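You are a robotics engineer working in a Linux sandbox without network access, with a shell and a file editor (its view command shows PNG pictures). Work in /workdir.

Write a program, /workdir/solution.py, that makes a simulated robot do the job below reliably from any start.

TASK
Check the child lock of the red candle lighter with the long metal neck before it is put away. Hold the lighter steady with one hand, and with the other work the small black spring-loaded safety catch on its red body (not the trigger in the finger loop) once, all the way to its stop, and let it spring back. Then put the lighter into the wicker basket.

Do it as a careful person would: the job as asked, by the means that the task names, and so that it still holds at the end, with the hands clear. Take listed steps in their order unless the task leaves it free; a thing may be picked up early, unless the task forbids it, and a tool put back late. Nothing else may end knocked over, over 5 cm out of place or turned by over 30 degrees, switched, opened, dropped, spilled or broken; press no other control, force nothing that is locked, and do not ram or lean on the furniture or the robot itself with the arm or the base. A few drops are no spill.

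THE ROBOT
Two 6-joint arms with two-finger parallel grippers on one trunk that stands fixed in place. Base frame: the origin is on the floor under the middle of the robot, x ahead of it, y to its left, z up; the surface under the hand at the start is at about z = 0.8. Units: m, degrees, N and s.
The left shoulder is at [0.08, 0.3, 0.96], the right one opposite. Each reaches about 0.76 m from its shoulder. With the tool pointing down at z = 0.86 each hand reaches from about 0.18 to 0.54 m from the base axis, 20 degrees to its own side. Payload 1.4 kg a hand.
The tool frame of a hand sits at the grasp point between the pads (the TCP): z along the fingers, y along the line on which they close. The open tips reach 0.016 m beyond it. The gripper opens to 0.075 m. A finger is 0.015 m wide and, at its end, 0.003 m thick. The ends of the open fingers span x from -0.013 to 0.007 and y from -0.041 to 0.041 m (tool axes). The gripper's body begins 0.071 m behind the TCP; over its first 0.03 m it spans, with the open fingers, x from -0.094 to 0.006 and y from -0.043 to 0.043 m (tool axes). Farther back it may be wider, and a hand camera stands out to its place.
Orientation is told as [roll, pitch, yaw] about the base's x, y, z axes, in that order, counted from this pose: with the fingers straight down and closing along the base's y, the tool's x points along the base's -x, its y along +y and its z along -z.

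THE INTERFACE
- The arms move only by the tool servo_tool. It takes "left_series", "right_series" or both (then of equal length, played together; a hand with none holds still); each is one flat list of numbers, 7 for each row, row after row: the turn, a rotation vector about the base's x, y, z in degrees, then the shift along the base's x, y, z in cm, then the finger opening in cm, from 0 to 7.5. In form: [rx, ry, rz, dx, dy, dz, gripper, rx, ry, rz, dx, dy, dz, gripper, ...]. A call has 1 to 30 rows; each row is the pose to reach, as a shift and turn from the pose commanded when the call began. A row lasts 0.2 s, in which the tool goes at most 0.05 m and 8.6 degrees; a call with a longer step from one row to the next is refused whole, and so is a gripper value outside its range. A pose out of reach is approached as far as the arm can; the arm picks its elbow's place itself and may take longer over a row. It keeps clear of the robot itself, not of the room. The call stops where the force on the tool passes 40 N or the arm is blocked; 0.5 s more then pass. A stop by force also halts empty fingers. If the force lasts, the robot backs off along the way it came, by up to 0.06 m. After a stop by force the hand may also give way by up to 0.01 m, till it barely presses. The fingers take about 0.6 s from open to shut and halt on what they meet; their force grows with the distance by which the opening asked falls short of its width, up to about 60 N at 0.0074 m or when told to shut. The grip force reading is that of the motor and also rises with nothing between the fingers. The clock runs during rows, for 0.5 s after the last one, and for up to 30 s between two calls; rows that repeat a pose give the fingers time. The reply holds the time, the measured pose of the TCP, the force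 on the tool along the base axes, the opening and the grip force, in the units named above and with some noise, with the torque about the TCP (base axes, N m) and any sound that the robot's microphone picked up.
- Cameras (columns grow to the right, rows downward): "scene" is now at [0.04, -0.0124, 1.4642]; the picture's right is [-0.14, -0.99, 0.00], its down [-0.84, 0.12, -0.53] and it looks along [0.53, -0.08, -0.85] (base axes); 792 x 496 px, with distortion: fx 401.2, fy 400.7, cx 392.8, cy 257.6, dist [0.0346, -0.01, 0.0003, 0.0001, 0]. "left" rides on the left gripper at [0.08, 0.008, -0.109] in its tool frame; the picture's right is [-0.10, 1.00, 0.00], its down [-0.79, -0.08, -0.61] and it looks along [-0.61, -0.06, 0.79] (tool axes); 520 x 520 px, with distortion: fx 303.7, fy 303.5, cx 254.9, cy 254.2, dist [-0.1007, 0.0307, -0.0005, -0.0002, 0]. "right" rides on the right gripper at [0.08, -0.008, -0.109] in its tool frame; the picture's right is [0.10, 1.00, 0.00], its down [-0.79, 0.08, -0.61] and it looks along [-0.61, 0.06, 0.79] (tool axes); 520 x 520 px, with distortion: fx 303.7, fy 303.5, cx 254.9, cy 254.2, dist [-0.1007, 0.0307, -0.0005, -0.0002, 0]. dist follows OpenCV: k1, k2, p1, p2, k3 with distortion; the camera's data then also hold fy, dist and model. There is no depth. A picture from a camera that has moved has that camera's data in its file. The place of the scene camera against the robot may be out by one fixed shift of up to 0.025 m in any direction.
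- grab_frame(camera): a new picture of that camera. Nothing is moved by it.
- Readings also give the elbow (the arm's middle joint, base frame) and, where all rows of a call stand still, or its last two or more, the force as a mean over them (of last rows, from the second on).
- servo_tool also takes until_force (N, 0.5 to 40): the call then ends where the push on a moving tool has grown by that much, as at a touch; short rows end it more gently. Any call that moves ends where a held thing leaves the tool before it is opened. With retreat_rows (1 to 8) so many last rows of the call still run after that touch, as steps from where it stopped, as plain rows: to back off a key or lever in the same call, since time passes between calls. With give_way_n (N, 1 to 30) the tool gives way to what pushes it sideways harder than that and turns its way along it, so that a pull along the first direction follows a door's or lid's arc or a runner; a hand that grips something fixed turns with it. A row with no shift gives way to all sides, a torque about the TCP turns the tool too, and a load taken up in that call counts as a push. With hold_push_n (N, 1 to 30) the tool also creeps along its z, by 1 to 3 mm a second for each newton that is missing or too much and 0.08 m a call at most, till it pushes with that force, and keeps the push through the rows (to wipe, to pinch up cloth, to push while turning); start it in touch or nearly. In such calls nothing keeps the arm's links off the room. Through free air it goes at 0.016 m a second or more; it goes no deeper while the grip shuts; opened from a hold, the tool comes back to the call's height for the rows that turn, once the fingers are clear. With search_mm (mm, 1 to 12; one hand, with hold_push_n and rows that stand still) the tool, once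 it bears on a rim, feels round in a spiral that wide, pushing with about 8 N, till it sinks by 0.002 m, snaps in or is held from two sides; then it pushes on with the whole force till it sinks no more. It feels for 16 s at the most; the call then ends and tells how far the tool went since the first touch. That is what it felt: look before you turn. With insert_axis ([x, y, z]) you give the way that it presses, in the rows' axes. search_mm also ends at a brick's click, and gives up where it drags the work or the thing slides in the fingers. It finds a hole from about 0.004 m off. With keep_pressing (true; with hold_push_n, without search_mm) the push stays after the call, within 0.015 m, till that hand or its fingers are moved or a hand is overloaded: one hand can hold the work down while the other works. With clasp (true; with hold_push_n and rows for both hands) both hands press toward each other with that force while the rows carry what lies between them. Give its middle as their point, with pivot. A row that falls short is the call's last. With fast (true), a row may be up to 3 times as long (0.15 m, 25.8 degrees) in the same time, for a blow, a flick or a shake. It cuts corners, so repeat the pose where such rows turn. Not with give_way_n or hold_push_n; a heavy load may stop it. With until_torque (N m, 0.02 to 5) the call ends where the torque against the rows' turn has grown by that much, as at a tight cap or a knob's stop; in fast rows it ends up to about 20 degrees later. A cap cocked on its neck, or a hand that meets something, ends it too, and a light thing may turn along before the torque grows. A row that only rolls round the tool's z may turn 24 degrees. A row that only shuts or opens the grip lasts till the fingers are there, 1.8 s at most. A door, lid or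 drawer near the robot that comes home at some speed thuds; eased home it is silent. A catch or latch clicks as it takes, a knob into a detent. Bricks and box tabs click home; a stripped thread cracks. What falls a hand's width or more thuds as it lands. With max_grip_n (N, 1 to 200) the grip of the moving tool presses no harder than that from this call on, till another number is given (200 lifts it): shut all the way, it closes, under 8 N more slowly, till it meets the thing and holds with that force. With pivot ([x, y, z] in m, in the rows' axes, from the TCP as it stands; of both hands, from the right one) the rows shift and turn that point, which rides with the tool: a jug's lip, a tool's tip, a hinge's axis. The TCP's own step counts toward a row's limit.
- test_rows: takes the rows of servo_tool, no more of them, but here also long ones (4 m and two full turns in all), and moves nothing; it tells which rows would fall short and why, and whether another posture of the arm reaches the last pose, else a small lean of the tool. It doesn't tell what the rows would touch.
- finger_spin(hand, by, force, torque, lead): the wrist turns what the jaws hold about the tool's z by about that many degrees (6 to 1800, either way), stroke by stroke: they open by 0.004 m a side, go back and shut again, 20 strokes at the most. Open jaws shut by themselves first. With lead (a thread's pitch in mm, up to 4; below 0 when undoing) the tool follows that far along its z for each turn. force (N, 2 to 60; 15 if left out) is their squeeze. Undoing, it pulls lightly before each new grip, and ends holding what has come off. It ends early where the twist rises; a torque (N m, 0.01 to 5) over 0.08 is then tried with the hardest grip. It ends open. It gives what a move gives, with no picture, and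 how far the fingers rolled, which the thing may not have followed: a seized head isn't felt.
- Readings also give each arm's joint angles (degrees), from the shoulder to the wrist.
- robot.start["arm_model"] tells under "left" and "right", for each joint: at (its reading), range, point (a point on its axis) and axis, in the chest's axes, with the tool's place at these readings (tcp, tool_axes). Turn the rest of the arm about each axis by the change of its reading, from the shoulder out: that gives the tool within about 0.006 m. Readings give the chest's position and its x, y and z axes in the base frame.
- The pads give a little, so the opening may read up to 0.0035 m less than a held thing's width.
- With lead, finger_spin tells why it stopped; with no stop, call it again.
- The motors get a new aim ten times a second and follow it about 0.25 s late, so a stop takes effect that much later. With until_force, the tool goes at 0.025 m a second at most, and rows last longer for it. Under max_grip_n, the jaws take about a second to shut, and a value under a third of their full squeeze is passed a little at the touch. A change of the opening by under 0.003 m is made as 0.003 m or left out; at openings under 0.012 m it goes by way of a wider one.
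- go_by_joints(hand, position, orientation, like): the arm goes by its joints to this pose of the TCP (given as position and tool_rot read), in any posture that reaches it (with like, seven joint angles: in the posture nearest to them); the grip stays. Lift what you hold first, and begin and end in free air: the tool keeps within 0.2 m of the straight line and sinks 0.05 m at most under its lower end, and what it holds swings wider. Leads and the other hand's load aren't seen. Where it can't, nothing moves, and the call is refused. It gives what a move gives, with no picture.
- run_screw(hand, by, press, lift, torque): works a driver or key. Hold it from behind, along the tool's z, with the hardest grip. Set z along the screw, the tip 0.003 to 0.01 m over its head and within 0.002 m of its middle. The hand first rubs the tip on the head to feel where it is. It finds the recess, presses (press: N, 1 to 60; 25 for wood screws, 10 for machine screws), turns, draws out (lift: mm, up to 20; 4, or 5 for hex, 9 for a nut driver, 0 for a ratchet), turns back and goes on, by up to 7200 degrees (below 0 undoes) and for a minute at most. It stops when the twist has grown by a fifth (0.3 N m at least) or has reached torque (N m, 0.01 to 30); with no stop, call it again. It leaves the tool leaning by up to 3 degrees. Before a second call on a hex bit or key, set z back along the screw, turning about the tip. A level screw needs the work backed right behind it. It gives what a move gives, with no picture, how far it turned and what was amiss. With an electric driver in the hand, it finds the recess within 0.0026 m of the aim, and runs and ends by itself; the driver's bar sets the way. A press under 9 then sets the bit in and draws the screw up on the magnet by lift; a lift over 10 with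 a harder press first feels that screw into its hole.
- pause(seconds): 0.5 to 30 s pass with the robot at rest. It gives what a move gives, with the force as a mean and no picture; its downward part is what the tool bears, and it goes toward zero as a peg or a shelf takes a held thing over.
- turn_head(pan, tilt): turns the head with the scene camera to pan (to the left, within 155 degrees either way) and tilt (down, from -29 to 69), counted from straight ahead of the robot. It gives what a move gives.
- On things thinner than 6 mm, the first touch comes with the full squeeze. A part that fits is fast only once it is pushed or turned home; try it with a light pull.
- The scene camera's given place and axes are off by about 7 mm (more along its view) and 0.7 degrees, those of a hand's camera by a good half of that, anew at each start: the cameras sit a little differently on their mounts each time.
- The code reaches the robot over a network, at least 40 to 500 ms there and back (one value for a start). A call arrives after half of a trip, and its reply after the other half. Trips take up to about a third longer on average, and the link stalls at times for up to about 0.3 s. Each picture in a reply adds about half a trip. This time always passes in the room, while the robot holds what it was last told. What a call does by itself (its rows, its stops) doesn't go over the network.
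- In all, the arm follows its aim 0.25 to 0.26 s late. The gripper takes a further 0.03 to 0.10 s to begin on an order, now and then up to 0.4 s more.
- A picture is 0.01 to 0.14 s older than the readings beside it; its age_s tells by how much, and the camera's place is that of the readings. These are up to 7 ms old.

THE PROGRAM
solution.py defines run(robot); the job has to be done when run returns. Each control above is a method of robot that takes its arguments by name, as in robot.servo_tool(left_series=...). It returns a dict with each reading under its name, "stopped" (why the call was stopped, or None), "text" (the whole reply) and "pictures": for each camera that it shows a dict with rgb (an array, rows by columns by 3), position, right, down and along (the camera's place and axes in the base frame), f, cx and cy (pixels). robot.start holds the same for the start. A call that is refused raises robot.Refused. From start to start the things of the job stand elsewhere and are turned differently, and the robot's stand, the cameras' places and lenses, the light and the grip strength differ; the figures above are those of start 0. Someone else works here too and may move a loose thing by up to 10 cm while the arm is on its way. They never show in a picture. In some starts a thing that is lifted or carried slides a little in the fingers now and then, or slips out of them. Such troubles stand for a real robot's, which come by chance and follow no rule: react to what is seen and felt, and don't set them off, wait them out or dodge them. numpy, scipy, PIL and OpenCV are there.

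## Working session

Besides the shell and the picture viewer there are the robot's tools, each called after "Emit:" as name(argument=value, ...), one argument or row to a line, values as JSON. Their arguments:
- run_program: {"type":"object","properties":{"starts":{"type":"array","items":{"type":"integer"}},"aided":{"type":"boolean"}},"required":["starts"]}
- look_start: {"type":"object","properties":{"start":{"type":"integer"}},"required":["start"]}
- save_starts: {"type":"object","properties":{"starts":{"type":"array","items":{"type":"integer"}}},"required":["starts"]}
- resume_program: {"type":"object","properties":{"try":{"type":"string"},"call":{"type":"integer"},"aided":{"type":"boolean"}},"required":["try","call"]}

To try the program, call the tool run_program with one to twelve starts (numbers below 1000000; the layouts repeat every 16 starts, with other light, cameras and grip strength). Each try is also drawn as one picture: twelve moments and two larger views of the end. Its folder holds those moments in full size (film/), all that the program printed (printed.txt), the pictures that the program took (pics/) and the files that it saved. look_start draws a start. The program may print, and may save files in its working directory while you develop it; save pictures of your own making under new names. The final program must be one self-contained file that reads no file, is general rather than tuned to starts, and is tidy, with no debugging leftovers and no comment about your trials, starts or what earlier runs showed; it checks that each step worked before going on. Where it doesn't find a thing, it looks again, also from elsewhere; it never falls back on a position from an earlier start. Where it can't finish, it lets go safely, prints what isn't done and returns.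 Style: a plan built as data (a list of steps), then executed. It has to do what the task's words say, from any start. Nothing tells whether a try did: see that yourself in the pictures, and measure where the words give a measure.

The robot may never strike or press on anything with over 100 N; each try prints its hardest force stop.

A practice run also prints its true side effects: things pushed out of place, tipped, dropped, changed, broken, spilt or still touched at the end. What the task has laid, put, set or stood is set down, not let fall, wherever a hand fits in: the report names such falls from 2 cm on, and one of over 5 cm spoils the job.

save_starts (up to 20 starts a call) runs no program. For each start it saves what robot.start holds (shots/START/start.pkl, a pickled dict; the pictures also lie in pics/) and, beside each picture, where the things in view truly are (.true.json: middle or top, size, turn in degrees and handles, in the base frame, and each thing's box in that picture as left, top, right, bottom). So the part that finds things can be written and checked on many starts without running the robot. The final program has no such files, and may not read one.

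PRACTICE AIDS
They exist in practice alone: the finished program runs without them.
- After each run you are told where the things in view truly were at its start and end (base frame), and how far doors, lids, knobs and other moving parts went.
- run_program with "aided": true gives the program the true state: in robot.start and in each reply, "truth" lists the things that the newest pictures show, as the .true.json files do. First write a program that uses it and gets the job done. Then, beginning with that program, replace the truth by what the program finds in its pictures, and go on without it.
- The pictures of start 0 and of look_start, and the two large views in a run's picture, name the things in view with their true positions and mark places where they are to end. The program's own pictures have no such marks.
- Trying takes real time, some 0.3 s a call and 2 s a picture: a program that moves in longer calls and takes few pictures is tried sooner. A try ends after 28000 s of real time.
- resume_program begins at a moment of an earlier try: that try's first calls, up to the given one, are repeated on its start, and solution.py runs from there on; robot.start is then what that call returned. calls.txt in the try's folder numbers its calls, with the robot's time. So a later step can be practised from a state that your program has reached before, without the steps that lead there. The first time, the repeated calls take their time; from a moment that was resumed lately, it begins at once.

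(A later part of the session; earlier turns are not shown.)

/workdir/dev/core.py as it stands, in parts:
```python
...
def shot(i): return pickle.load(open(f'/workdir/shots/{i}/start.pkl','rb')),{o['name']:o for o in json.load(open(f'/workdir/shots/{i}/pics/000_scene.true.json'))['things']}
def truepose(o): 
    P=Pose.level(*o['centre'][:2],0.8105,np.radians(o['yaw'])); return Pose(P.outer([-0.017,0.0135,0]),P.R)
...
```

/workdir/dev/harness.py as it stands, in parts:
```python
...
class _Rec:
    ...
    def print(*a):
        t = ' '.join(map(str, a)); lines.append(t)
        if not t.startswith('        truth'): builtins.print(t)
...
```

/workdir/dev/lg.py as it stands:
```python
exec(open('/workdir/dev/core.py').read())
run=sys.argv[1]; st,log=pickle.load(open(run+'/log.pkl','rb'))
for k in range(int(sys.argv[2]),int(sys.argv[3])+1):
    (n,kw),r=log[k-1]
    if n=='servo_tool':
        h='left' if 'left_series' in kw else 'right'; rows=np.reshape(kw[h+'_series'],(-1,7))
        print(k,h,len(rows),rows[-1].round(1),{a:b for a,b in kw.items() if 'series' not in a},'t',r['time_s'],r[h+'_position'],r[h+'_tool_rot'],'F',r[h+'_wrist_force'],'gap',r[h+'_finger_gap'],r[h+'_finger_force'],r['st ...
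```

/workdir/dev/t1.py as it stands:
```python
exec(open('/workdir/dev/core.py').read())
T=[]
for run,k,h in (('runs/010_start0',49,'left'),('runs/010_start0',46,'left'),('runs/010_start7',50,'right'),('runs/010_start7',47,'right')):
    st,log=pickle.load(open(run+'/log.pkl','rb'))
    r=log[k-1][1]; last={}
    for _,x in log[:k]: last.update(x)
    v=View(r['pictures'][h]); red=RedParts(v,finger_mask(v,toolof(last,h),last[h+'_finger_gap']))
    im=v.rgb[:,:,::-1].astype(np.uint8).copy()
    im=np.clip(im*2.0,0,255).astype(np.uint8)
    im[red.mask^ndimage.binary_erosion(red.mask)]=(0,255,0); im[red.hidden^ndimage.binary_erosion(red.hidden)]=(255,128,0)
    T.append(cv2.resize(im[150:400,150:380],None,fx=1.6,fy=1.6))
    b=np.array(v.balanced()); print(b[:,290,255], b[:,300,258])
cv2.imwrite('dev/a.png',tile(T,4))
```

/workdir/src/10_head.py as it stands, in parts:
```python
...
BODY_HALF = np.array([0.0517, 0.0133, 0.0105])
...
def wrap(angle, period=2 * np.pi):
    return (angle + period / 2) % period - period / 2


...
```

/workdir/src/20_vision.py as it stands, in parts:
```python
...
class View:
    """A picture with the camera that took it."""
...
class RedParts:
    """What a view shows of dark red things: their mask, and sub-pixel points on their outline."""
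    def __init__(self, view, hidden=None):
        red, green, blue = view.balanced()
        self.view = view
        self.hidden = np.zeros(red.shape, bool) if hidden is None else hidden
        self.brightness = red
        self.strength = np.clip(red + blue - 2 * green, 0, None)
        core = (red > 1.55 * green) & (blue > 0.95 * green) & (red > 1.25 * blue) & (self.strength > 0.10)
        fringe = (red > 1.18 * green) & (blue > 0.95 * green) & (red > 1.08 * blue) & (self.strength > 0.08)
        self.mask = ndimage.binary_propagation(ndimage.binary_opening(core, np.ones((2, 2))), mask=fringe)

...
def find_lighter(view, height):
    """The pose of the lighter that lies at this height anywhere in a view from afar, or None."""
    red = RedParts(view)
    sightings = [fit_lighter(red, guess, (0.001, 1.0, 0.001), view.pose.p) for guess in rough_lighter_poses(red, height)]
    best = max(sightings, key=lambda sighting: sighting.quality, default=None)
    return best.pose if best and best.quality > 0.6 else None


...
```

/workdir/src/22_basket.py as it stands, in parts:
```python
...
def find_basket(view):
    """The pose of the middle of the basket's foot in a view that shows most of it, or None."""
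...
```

View /workdir/dev/a.png

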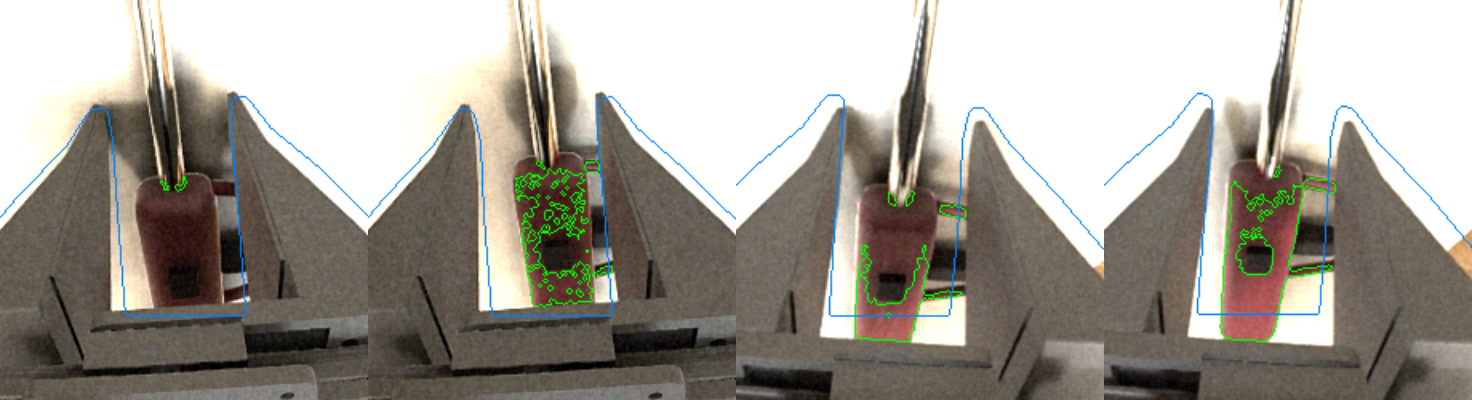

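```bash
cd /workdir && python - <<'E'
import re
p='src/20_vision.py'; s=open(p).read()
old=s[s.index("        core = (red > 1.55"):s.index("        self.mask = ndimage.binary_propagation")]
new='''        bluish = blue > 0.95 * green - 0.015
        core = bluish & (red > 1.55 * green) & (red > 1.25 * blue) & (self.strength > 0.03 + 0.18 * red)
        fringe = bluish & (red > 1.18 * green) & (red > 1.08 * blue) & (self.strength > 0.015 + 0.15 * red)
'''
open(p,'w').write(s.replace(old,new))
E
python dev/t1.py; cp dev/a.png dev/b.png
cat > dev/t2.py <<'E'
exec(open('/workdir/dev/core.py').read())
for i in range(16):
    st,T=shot(i); v=View(st['pictures']['scene']); t=time.time(); b=find_basket(v); L=find_lighter(v,b.p[2]+BODY_HALF[2]); P=truepose(T['candle lighter'])
    print(i, ((L.p-b.p)[:2]-(P.p-T['wicker basket']['centre'])[:2]).round(4)*1000, np.degrees(wrap(L.yaw-P.yaw)).round(1), L.R[2,2].round(), '%.1fs'%(time.time()-t))
T=[]
for run,k,h in (('runs/010_start6',68,'right'),('runs/010_start6',71,'right'),('runs/010_start3',81,'right'),('runs/010_start6',75,'scene')):
    st,log=pickle.load(open(run+'/log.pkl','rb'))
    v=View(log[k-1][1]['pictures'][h]); red=RedParts(v)
    im=v.rgb[:,:,::-1].astype(np.uint8).copy(); im[red.mask^ndimage.binary_erosion(red.mask)]=(0,255,0)
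    T.append(im[:350,100:450] if h!='scene' else im[50:400,30:500])
cv2.imwrite('dev/a.png',np.vstack([np.pad(cv2.imread('dev/b.png'),((0,0),(0,48),(0,0))),np.hstack(T)]))
E
python dev/t2.py
```

```text
[0.1204 0.0481 0.0475] [0.1154 0.0442 0.0465]
[0.1824 0.0776 0.0833] [0.1307 0.0607 0.0613]
[0.1537 0.0921 0.0822] [0.1977 0.1214 0.1167]
[0.2315 0.1273 0.1283] [0.284  0.1364 0.1565]
0 [-1.3  2.2] 0.1 1.0 2.6s
1 [-5.1 -1.6] -0.8 1.0 1.9s
2 [-0.7  0.6] -0.2 1.0 2.0s
3 [-1.6  3. ] 0.1 1.0 2.0s
4 [-2.7  2.6] -0.3 1.0 2.2s
5 [-0.9  1.9] -0.7 1.0 2.1s
6 [-1.3  4.1] -0.7 1.0 2.4s
7 [-2.  -0.7] -0.2 1.0 2.3s
8 [0.2 3.2] -0.1 1.0 1.8s
9 [-2.9  0.5] -1.0 1.0 2.4s
10 [-0.8  0.5] 0.0 1.0 2.1s
11 [-5.4 -3. ] 0.1 1.0 2.2s
12 [-1.3 -3.3] -0.3 1.0 2.3s
13 [-2.6  1.6] -0.4 1.0 2.3s
14 [-4.4  2.3] -0.3 1.0 2.2s
15 [-1.2  2.3] 0.1 1.0 2.5s
```

View /workdir/dev/a.png

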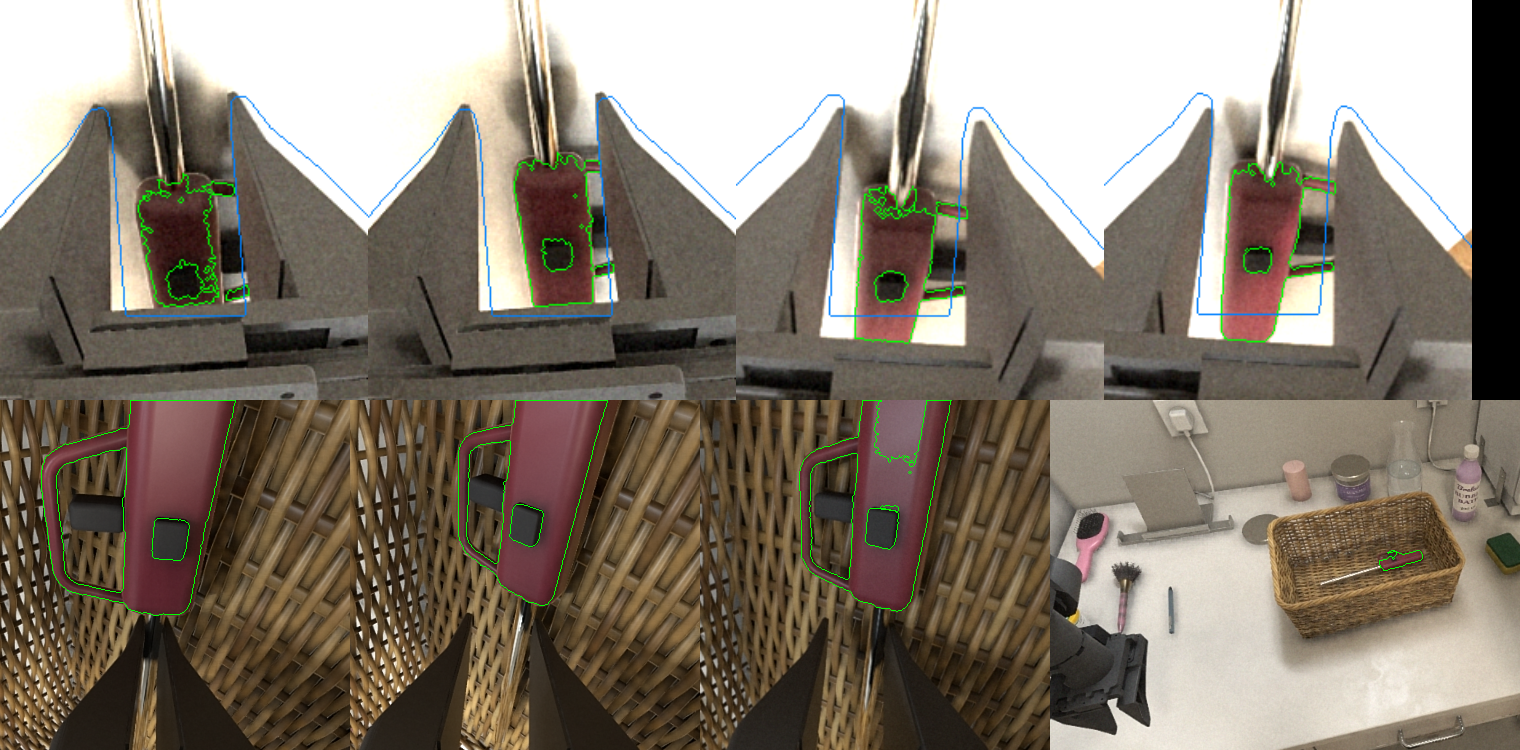

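```bash
cd /workdir && python dev/lg.py runs/010_start6 58 73 | cut -c1-230; python dev/lg.py runs/010_start3 71 80 | cut -c1-230; python - <<'E'
import pickle
st,log=pickle.load(open('/workdir/runs/010_start6/log.pkl','rb'))
for k in (65,66,67): print(log[k-1][1]['right_joint angles'], log[k-1][1]['right_moment'])
print(log[66][1]['text'][:900])
E
```

```text
58 right 16 [ -1.4 -31.4  10.7  22.7  -1.7  13.2   0. ] {} t 106.0 [0.5946, -0.0763, 0.9884] [-30.8, -10.6, 102.6] F [-5.8, -2.4, -1.9] gap 0.0071 52.0 
61 right 3 [-4.2 -3.6  4.2  1.3  0.2 -0.7  0. ] {} t 108.5 [0.6107, -0.0762, 0.9842] [-33.6, -5.4, 107.3] F [-1.0, -0.8, 0.1] gap 0.0071 52.2 
62 right 4 [ 0.5 -0.  -0.   2.2  1.1 -8.   0. ] {} t 110.0 [0.6322, -0.0641, 0.9067] [-33.9, -5.5, 107.3] F [0.9, 0.4, 2.1] gap 0.0071 51.8 
65 right 3 [ 0.4  0.3 -0.   1.7  0.5 -5.7  0. ] {} t 112.1 [0.6457, -0.0594, 0.8429] [-33.0, -5.6, 107.1] F [-9.4, -3.2, 0.5] gap 0.0071 52.4 
66 right 11 [ 0.5 -0.6  0.1  1.1  0.3 -4.4  0. ] {'until_force': 8} t 113.3 [0.645, -0.0594, 0.8376] [-32.6, -5.6, 107.0] F [2.8, 1.5, -1.2] gap 0.0071 51.6 stopped in row 2 (right hand): the force on the tool changed by as much a
67 right 10 [ 0.5 -1.   0.2  1.2  0.3 -3.9  0. ] {'until_force': 8} t 114.7 [0.6452, -0.0609, 0.8377] [-32.5, -5.6, 106.9] F [6.5, 2.7, 0.2] gap 0.0071 51.6 stopped in row 3 (right hand): the force on the tool changed by as much a
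70 right 3 [0.  0.  0.  0.  0.  0.  2.8] {'max_grip_n': 200} t 117.1 [0.6472, -0.059, 0.8387] [-33.2, -5.7, 107.0] F [3.6, 1.0, 1.0] gap 0.0283 0.0 
72 right 5 [ 0.3 -0.5  0.2 -4.  -1.5 14.3  2.8] {} t 119.2 [0.6097, -0.0758, 0.9705] [-32.7, -5.6, 107.2] F [-4.0, -2.3, -3.5] gap 0.0283 0.1 
73 right 24 [ 21.3  32.2 -97.5 -28.  -25.4  -1.7   2.8] {} t 124.8 [0.328, -0.3277, 0.9688] [-0.3, -5.8, 3.9] F [0.5, 1.7, 2.7] gap 0.0283 0.2 
71 right 2 [-0.6  0.2 -0.6  0.  -0.5 -0.6  0. ] {} t 133.7 [0.5259, -0.0672, 0.9776] [-22.7, -2.6, 93.0] F [7.0, 5.8, 2.5] gap 0.0076 52.0 
72 right 4 [ 0.3 -0.7 -0.1  2.8  0.1 -7.2  0. ] {} t 135.3 [0.553, -0.0642, 0.9142] [-24.4, -3.0, 92.8] F [-7.8, -3.7, 0.1] gap 0.0076 52.0 
75 right 4 [-0.1  1.   0.1  2.1 -0.1 -6.3  0. ] {} t 138.0 [0.5742, -0.0678, 0.8483] [-23.1, -2.4, 92.7] F [-7.4, -3.5, -1.4] gap 0.0076 52.0 
76 right 12 [ 0.5 -0.3  0.2  0.8  0.3 -4.9  0. ] {'until_force': 8} t 140.4 [0.5816, -0.0623, 0.833] [-24.2, -3.1, 92.9] F [5.7, 3.4, -1.2] gap 0.0076 51.9 stopped in row 8 (right hand): the force on the tool changed by as much as
77 right 8 [-0.2  0.8 -0.   0.1 -0.2 -3.3  0. ] {'until_force': 8} t 141.8 [0.5826, -0.0631, 0.8328] [-24.4, -3.1, 92.8] F [3.8, 3.1, 1.4] gap 0.0076 52.2 stopped in row 3 (right hand): the force on the tool changed by as much as 
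80 right 3 [0.  0.  0.  0.  0.  0.  2.8] {'max_grip_n': 200} t 145.2 [0.5839, -0.0629, 0.8337] [-24.8, -3.1, 92.8] F [-1.1, -1.9, -0.7] gap 0.0284 0.2 
[26.3, 63.3, 0.0, 47.5, 35.8, 90.3, -79.2] [-0.04, 0.07, -0.06]
[26.4, 63.9, 0.0, 47.4, 35.7, 90.4, -79.1] [0.0, -0.04, 0.01]
[26.2, 63.9, 0.0, 47.2, 36.0, 90.3, -79.1] [-0.08, 0.09, 0.0]
time_s: 114.7
left_position: [0.3328, 0.3283, 0.9357]
left_tool_rot: [-0.4, 1.6, 1.3]
left_wrist_force: [0.2, 0.0, -0.8]
left_moment: [0.03, 0.0, -0.03]
left_finger_gap: 0.0405
left_finger_force: 0.3
left_joint angles: [-5.5, 12.4, 0.0, 101.2, 68.0, 89.7, -4.2]
left_elbow: [0.136, 0.3069, 1.218]
right_position: [0.6452, -0.0609, 0.8377]
right_tool_rot: [-32.5, -5.6, 106.9]
right_wrist_force: [6.5, 2.7, 0.2]
right_moment: [-0.08, 0.09, 0.0]
right_finger_gap: 0.0071
right_finger_force: 51.6
right_joint angles: [26.2, 63.9, 0.0, 47.2, 36.0, 90.3, -79.1]
right_elbow: [0.2909, -0.1861, 1.076]
right joints allow a turn about the tool's z of: [40.0, -30.0]
chest position: [-0.0, -0.0001, 0.9602]
chest axes: [[1.0, 0.0, 0.0], [0.0, 1.0, 0.0], [0.0, 0.0, 1.0]]
head pan, tilt: [-14.1, 53.2]
stopped in row 3 (right hand): the force on the tool changed by as much as was asked; the commanded pose now
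```

```bash
cd /workdir && sed -n 64,68p runs/010_start6/calls.txt | cut -c1-150; cat > solution.py <<'E'
import numpy as np
def show(tag, r):
    print(tag, r['time_s'], r['right_position'], r['right_tool_rot'], r['right_wrist_force'], r['right_finger_gap'], r['stopped'])
def truth(robot):
    r = robot.grab_frame(camera='right')
    print([(t['name'][:6], t['centre'], t.get('tilt')) for t in r['truth'] if t['name'] in ('candle lighter', 'wicker basket')])
def run(robot):
    show('start', robot.start)
    for k in range(2):
        r = robot.servo_tool(right_series=[0,0,0,0,0,0,0]*10, hold_push_n=3, insert_axis=[0,0,-1]); show('push', r)
        print(r['text'].splitlines()[-1][:300])
        truth(robot)
    show('still', robot.servo_tool(right_series=[0,0,0,0,0,0,0]*3))
    show('open', robot.servo_tool(right_series=[0,0,0,0,0,0,2.8]*3))
    truth(robot)
E
```

```text
64 110.6 s grab_frame
65 112.1 s servo_tool
66 113.3 s servo_tool
67 114.7 s servo_tool
68 114.9 s grab_frame
```

Emit:
resume_program(
  try="010_start6",
  call=65,
  aided=true,
)

```text
start 6: the program ran to its end; ended at 122 s after 7 calls; force stops 0; side effects: basket is still touched; picture: runs/011_start6/film.png
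truly, at the start (base frame, m): candle lighter middle [0.358, -0.074, 0.81], turned 76.0 degrees; lighter safety button middle [0.334, -0.119, 0.823], slid to -0.0 (shut 0.0, open 0.012); wicker basket middle [0.617, -0.044, 0.865], turned 93.0 degrees; candle snuffer middle [0.452, -0.45, 0.824], turned 0.0 degrees; lighter trigger middle [0.355, -0.125, 0.81], slid to -0.0 (shut 0.0, open 0.008); sponge middle [0.62, -0.37, 0.816]; first table drawer middle [0.504, 0.367, 0.682], slid to 0.0 (shut 0.0, open 0.34); stylus middle [0.643, 0.37, 0.805], turned 8.0 degrees; second table drawer middle [0.504, -0.105, 0.682], slid to 0.0 (shut 0.0, open 0.34); drinking glass middle [0.6, -0.55, 0.855], turned 0.0 degrees; lid middle [0.63, 0.55, 0.848], turned -80.0 degrees; clay mask jar middle [0.63, 0.55, 0.825], turned -80.0 degrees; third table drawer middle [0.504, -0.577, 0.682], slid to 0.0 (shut 0.0, open 0.34); screw-top bubble bath bottle middle [0.79, -0.32, 0.891], turned -90.0 degrees; lid middle [0.79, -0.32, 0.978], turned -90.0 degrees
truly, at the end (base frame, m): candle lighter middle [0.679, -0.055, 0.818], turned 99.0 degrees; lighter safety button middle [0.673, -0.105, 0.831], slid to -0.0 (shut 0.0, open 0.012); wicker basket middle [0.617, -0.044, 0.865], turned 93.0 degrees; lighter trigger middle [0.696, -0.103, 0.818], slid to -0.0 (shut 0.0, open 0.008); second table drawer middle [0.504, -0.105, 0.682], slid to 0.0 (shut 0.0, open 0.34); water carafe middle [0.9, -0.19, 0.895], turned 0.0 degrees; jar candle middle [0.95, -0.06, 0.839], turned -90.0 degrees; candle lid middle [0.95, -0.06, 0.877], turned -90.0 degrees; screw-top bubble bath bottle middle [0.79, -0.32, 0.891], turned -90.0 degrees; candle lid middle [0.85, 0.18, 0.806],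 turned 0.0 degrees; first table drawer middle [0.504, 0.367, 0.682], slid to 0.0 (shut 0.0, open 0.34); lid middle [0.79, -0.32, 0.978], turned -90.0 degrees; stylus middle [0.643, 0.37, 0.805], turned 8.0 degrees; pillar candle middle [0.97, 0.08, 0.845], turned 0.0 degrees; lid middle [0.63, 0.55, 0.848], turned -80.0 degrees; clay mask jar middle [0.63, 0.55, 0.825], turned -80.0 degrees
truly, parts that move: lighter safety button slides from 0 (shut) to 12 (open) mm: -0 at the start, -0 to 12 on the way, -0 at the end; lighter trigger slides from 0 (shut) to 8 (open) mm: -0 at the start, -0 to -0 on the way, -0 at the end; first table drawer slides from 0 (shut) to 340 (open) mm: 0 at the start, 0 to 0 on the way, 0 at the end; second table drawer slides from 0 (shut) to 340 (open) mm: 0 at the start, 0 to 0 on the way, 0 at the end; third table drawer slides from 0 (shut) to 340 (open) mm: 0 at the start, 0 to 0 on the way, 0 at the end
start 112.1 [0.6456, -0.0596, 0.843] [-33.0, -5.6, 107.1] [-9.3, -3.5, 0.2] 0.0071 None
push 114.9 [0.655, -0.0579, 0.8322] [-35.6, -5.5, 107.1] [-2.0, -1.1, 2.9] 0.0071 None
head pan, tilt: [-14.1, 53.2]
[('candle', [0.663, -0.057, 0.836], 39), ('wicker', [0.617, -0.044, 0.865], 0)]
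push 118.0 [0.6586, -0.057, 0.8284] [-36.7, -5.2, 107.4] [-2.2, -0.3, 3.2] 0.0071 None
head pan, tilt: [-14.1, 53.2]
[('candle', [0.667, -0.057, 0.833], 39), ('wicker', [0.617, -0.044, 0.865], 0)]
still 119.7 [0.659, -0.0571, 0.8283] [-36.9, -5.2, 107.4] [-0.6, 0.2, 4.3] 0.0071 None
open 121.3 [0.6618, -0.0556, 0.8298] [-37.6, -5.5, 107.6] [-0.4, -0.6, 3.7] 0.0281 None
[('candle', [0.679, -0.055, 0.818], 0), ('wicker', [0.617, -0.044, 0.865], 0)]
```

```bash
cd /workdir && cat > solution.py <<'E'
import numpy as np
def show(tag, r):
    print(tag, r['time_s'], r['right_position'], r['right_tool_rot'], r['right_wrist_force'], r['right_moment'], r['stopped'])
def truth(robot):
    r = robot.grab_frame(camera='right')
    print([(t['name'][:6], t['centre'], t.get('tilt')) for t in r['truth'] if t['name'] in ('candle lighter', 'wicker basket')])
def run(robot):
    for k in range(6):
        r = robot.servo_tool(right_series=[0,0,0,0,0,-0.3,0]+[0,0,0,0,0,-0.6,0]*3); show('step', r)
    truth(robot)
    show('up', robot.servo_tool(right_series=[0,0,0,0,0,1.2,0]*3))
    show('open', robot.servo_tool(right_series=[0,0,0,0,0,0,2.8]*3))
    truth(robot)
E
```

```text
(no output)
```

Emit:
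resume_program(
  try="010_start6",
  call=65,
  aided=true,
)

```text
start 6: the program ran to its end; ended at 125 s after 10 calls; force stops 0; side effects: basket is still touched; picture: runs/012_start6/film.png
truly, at the start (base frame, m): candle lighter middle [0.358, -0.074, 0.81], turned 76.0 degrees; lighter safety button middle [0.334, -0.119, 0.823], slid to -0.0 (shut 0.0, open 0.012); wicker basket middle [0.617, -0.044, 0.865], turned 93.0 degrees; candle snuffer middle [0.452, -0.45, 0.824], turned 0.0 degrees; lighter trigger middle [0.355, -0.125, 0.81], slid to -0.0 (shut 0.0, open 0.008); sponge middle [0.62, -0.37, 0.816]; first table drawer middle [0.504, 0.367, 0.682], slid to 0.0 (shut 0.0, open 0.34); stylus middle [0.643, 0.37, 0.805], turned 8.0 degrees; second table drawer middle [0.504, -0.105, 0.682], slid to 0.0 (shut 0.0, open 0.34); drinking glass middle [0.6, -0.55, 0.855], turned 0.0 degrees; lid middle [0.63, 0.55, 0.848], turned -80.0 degrees; clay mask jar middle [0.63, 0.55, 0.825], turned -80.0 degrees; third table drawer middle [0.504, -0.577, 0.682], slid to 0.0 (shut 0.0, open 0.34); screw-top bubble bath bottle middle [0.79, -0.32, 0.891], turned -90.0 degrees; lid middle [0.79, -0.32, 0.978], turned -90.0 degrees
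truly, at the end (base frame, m): candle lighter middle [0.67, -0.056, 0.818], turned 99.0 degrees; lighter safety button middle [0.665, -0.107, 0.831], slid to -0.0 (shut 0.0, open 0.012); wicker basket middle [0.617, -0.044, 0.865], turned 93.0 degrees; lighter trigger middle [0.687, -0.105, 0.818], slid to -0.0 (shut 0.0, open 0.008); second table drawer middle [0.504, -0.105, 0.682], slid to 0.0 (shut 0.0, open 0.34); water carafe middle [0.9, -0.19, 0.895], turned 0.0 degrees; screw-top bubble bath bottle middle [0.79, -0.32, 0.891], turned -90.0 degrees; jar candle middle [0.95, -0.06, 0.839], turned -90.0 degrees; candle lid middle [0.95, -0.06, 0.877], turned -90.0 degrees; first table drawer middle [0.504, 0.367, 0.682], slid to 0.0 (shut 0.0, open 0.34); candle lid middle [0.85, 0.18, 0.806], turned 0.0 degrees; lid middle [0.79, -0.32, 0.978], turned -90.0 degrees; stylus middle [0.643, 0.37, 0.805], turned 8.0 degrees; pillar candle middle [0.97, 0.08, 0.845], turned 0.0 degrees; lid middle [0.63, 0.55, 0.848], turned -80.0 degrees; clay mask jar middle [0.63, 0.55, 0.825], turned -80.0 degrees
truly, parts that move: lighter safety button slides from 0 (shut) to 12 (open) mm: -0 at the start, -0 to -0 on the way, -0 at the end; lighter trigger slides from 0 (shut) to 8 (open) mm: -0 at the start, -0 to -0 on the way, -0 at the end; first table drawer slides from 0 (shut) to 340 (open) mm: 0 at the start, 0 to 0 on the way, 0 at the end; second table drawer slides from 0 (shut) to 340 (open) mm: 0 at the start, 0 to 0 on the way, 0 at the end; third table drawer slides from 0 (shut) to 340 (open) mm: 0 at the start, 0 to 0 on the way, 0 at the end
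step 113.7 [0.6482, -0.0588, 0.8421] [-33.6, -5.7, 107.1] [-5.1, -2.7, 0.6] [-0.02, 0.08, -0.04] None
step 115.2 [0.6503, -0.0579, 0.8381] [-34.1, -5.8, 107.2] [0.0, 0.5, 0.7] [-0.04, 0.06, -0.07] None
step 116.8 [0.6514, -0.0575, 0.8334] [-34.4, -5.8, 107.2] [2.3, 1.6, 1.4] [-0.1, 0.11, -0.06] None
step 118.3 [0.6532, -0.0577, 0.8324] [-35.0, -5.5, 107.1] [-3.1, -0.5, 2.3] [-0.12, 0.06, -0.08] None
step 119.9 [0.6558, -0.0575, 0.8321] [-35.7, -5.4, 107.2] [0.2, 0.5, 3.4] [-0.17, 0.07, -0.05] None
step 121.4 [0.6577, -0.0571, 0.8297] [-36.4, -5.3, 107.3] [0.1, 0.5, 3.2] [-0.17, 0.09, -0.07] None
[('candle', [0.665, -0.056, 0.834], 39), ('wicker', [0.617, -0.044, 0.865], 0)]
up 123.2 [0.6559, -0.058, 0.8296] [-35.7, -5.1, 107.4] [-5.8, -3.3, 0.4] [-0.09, -0.08, -0.02] None
open 124.7 [0.655, -0.0575, 0.8302] [-35.3, -5.3, 107.6] [-5.2, -2.4, 1.0] [-0.03, -0.09, 0.0] None
[('candle', [0.67, -0.056, 0.818], 0), ('wicker', [0.617, -0.044, 0.865], 0)]
```

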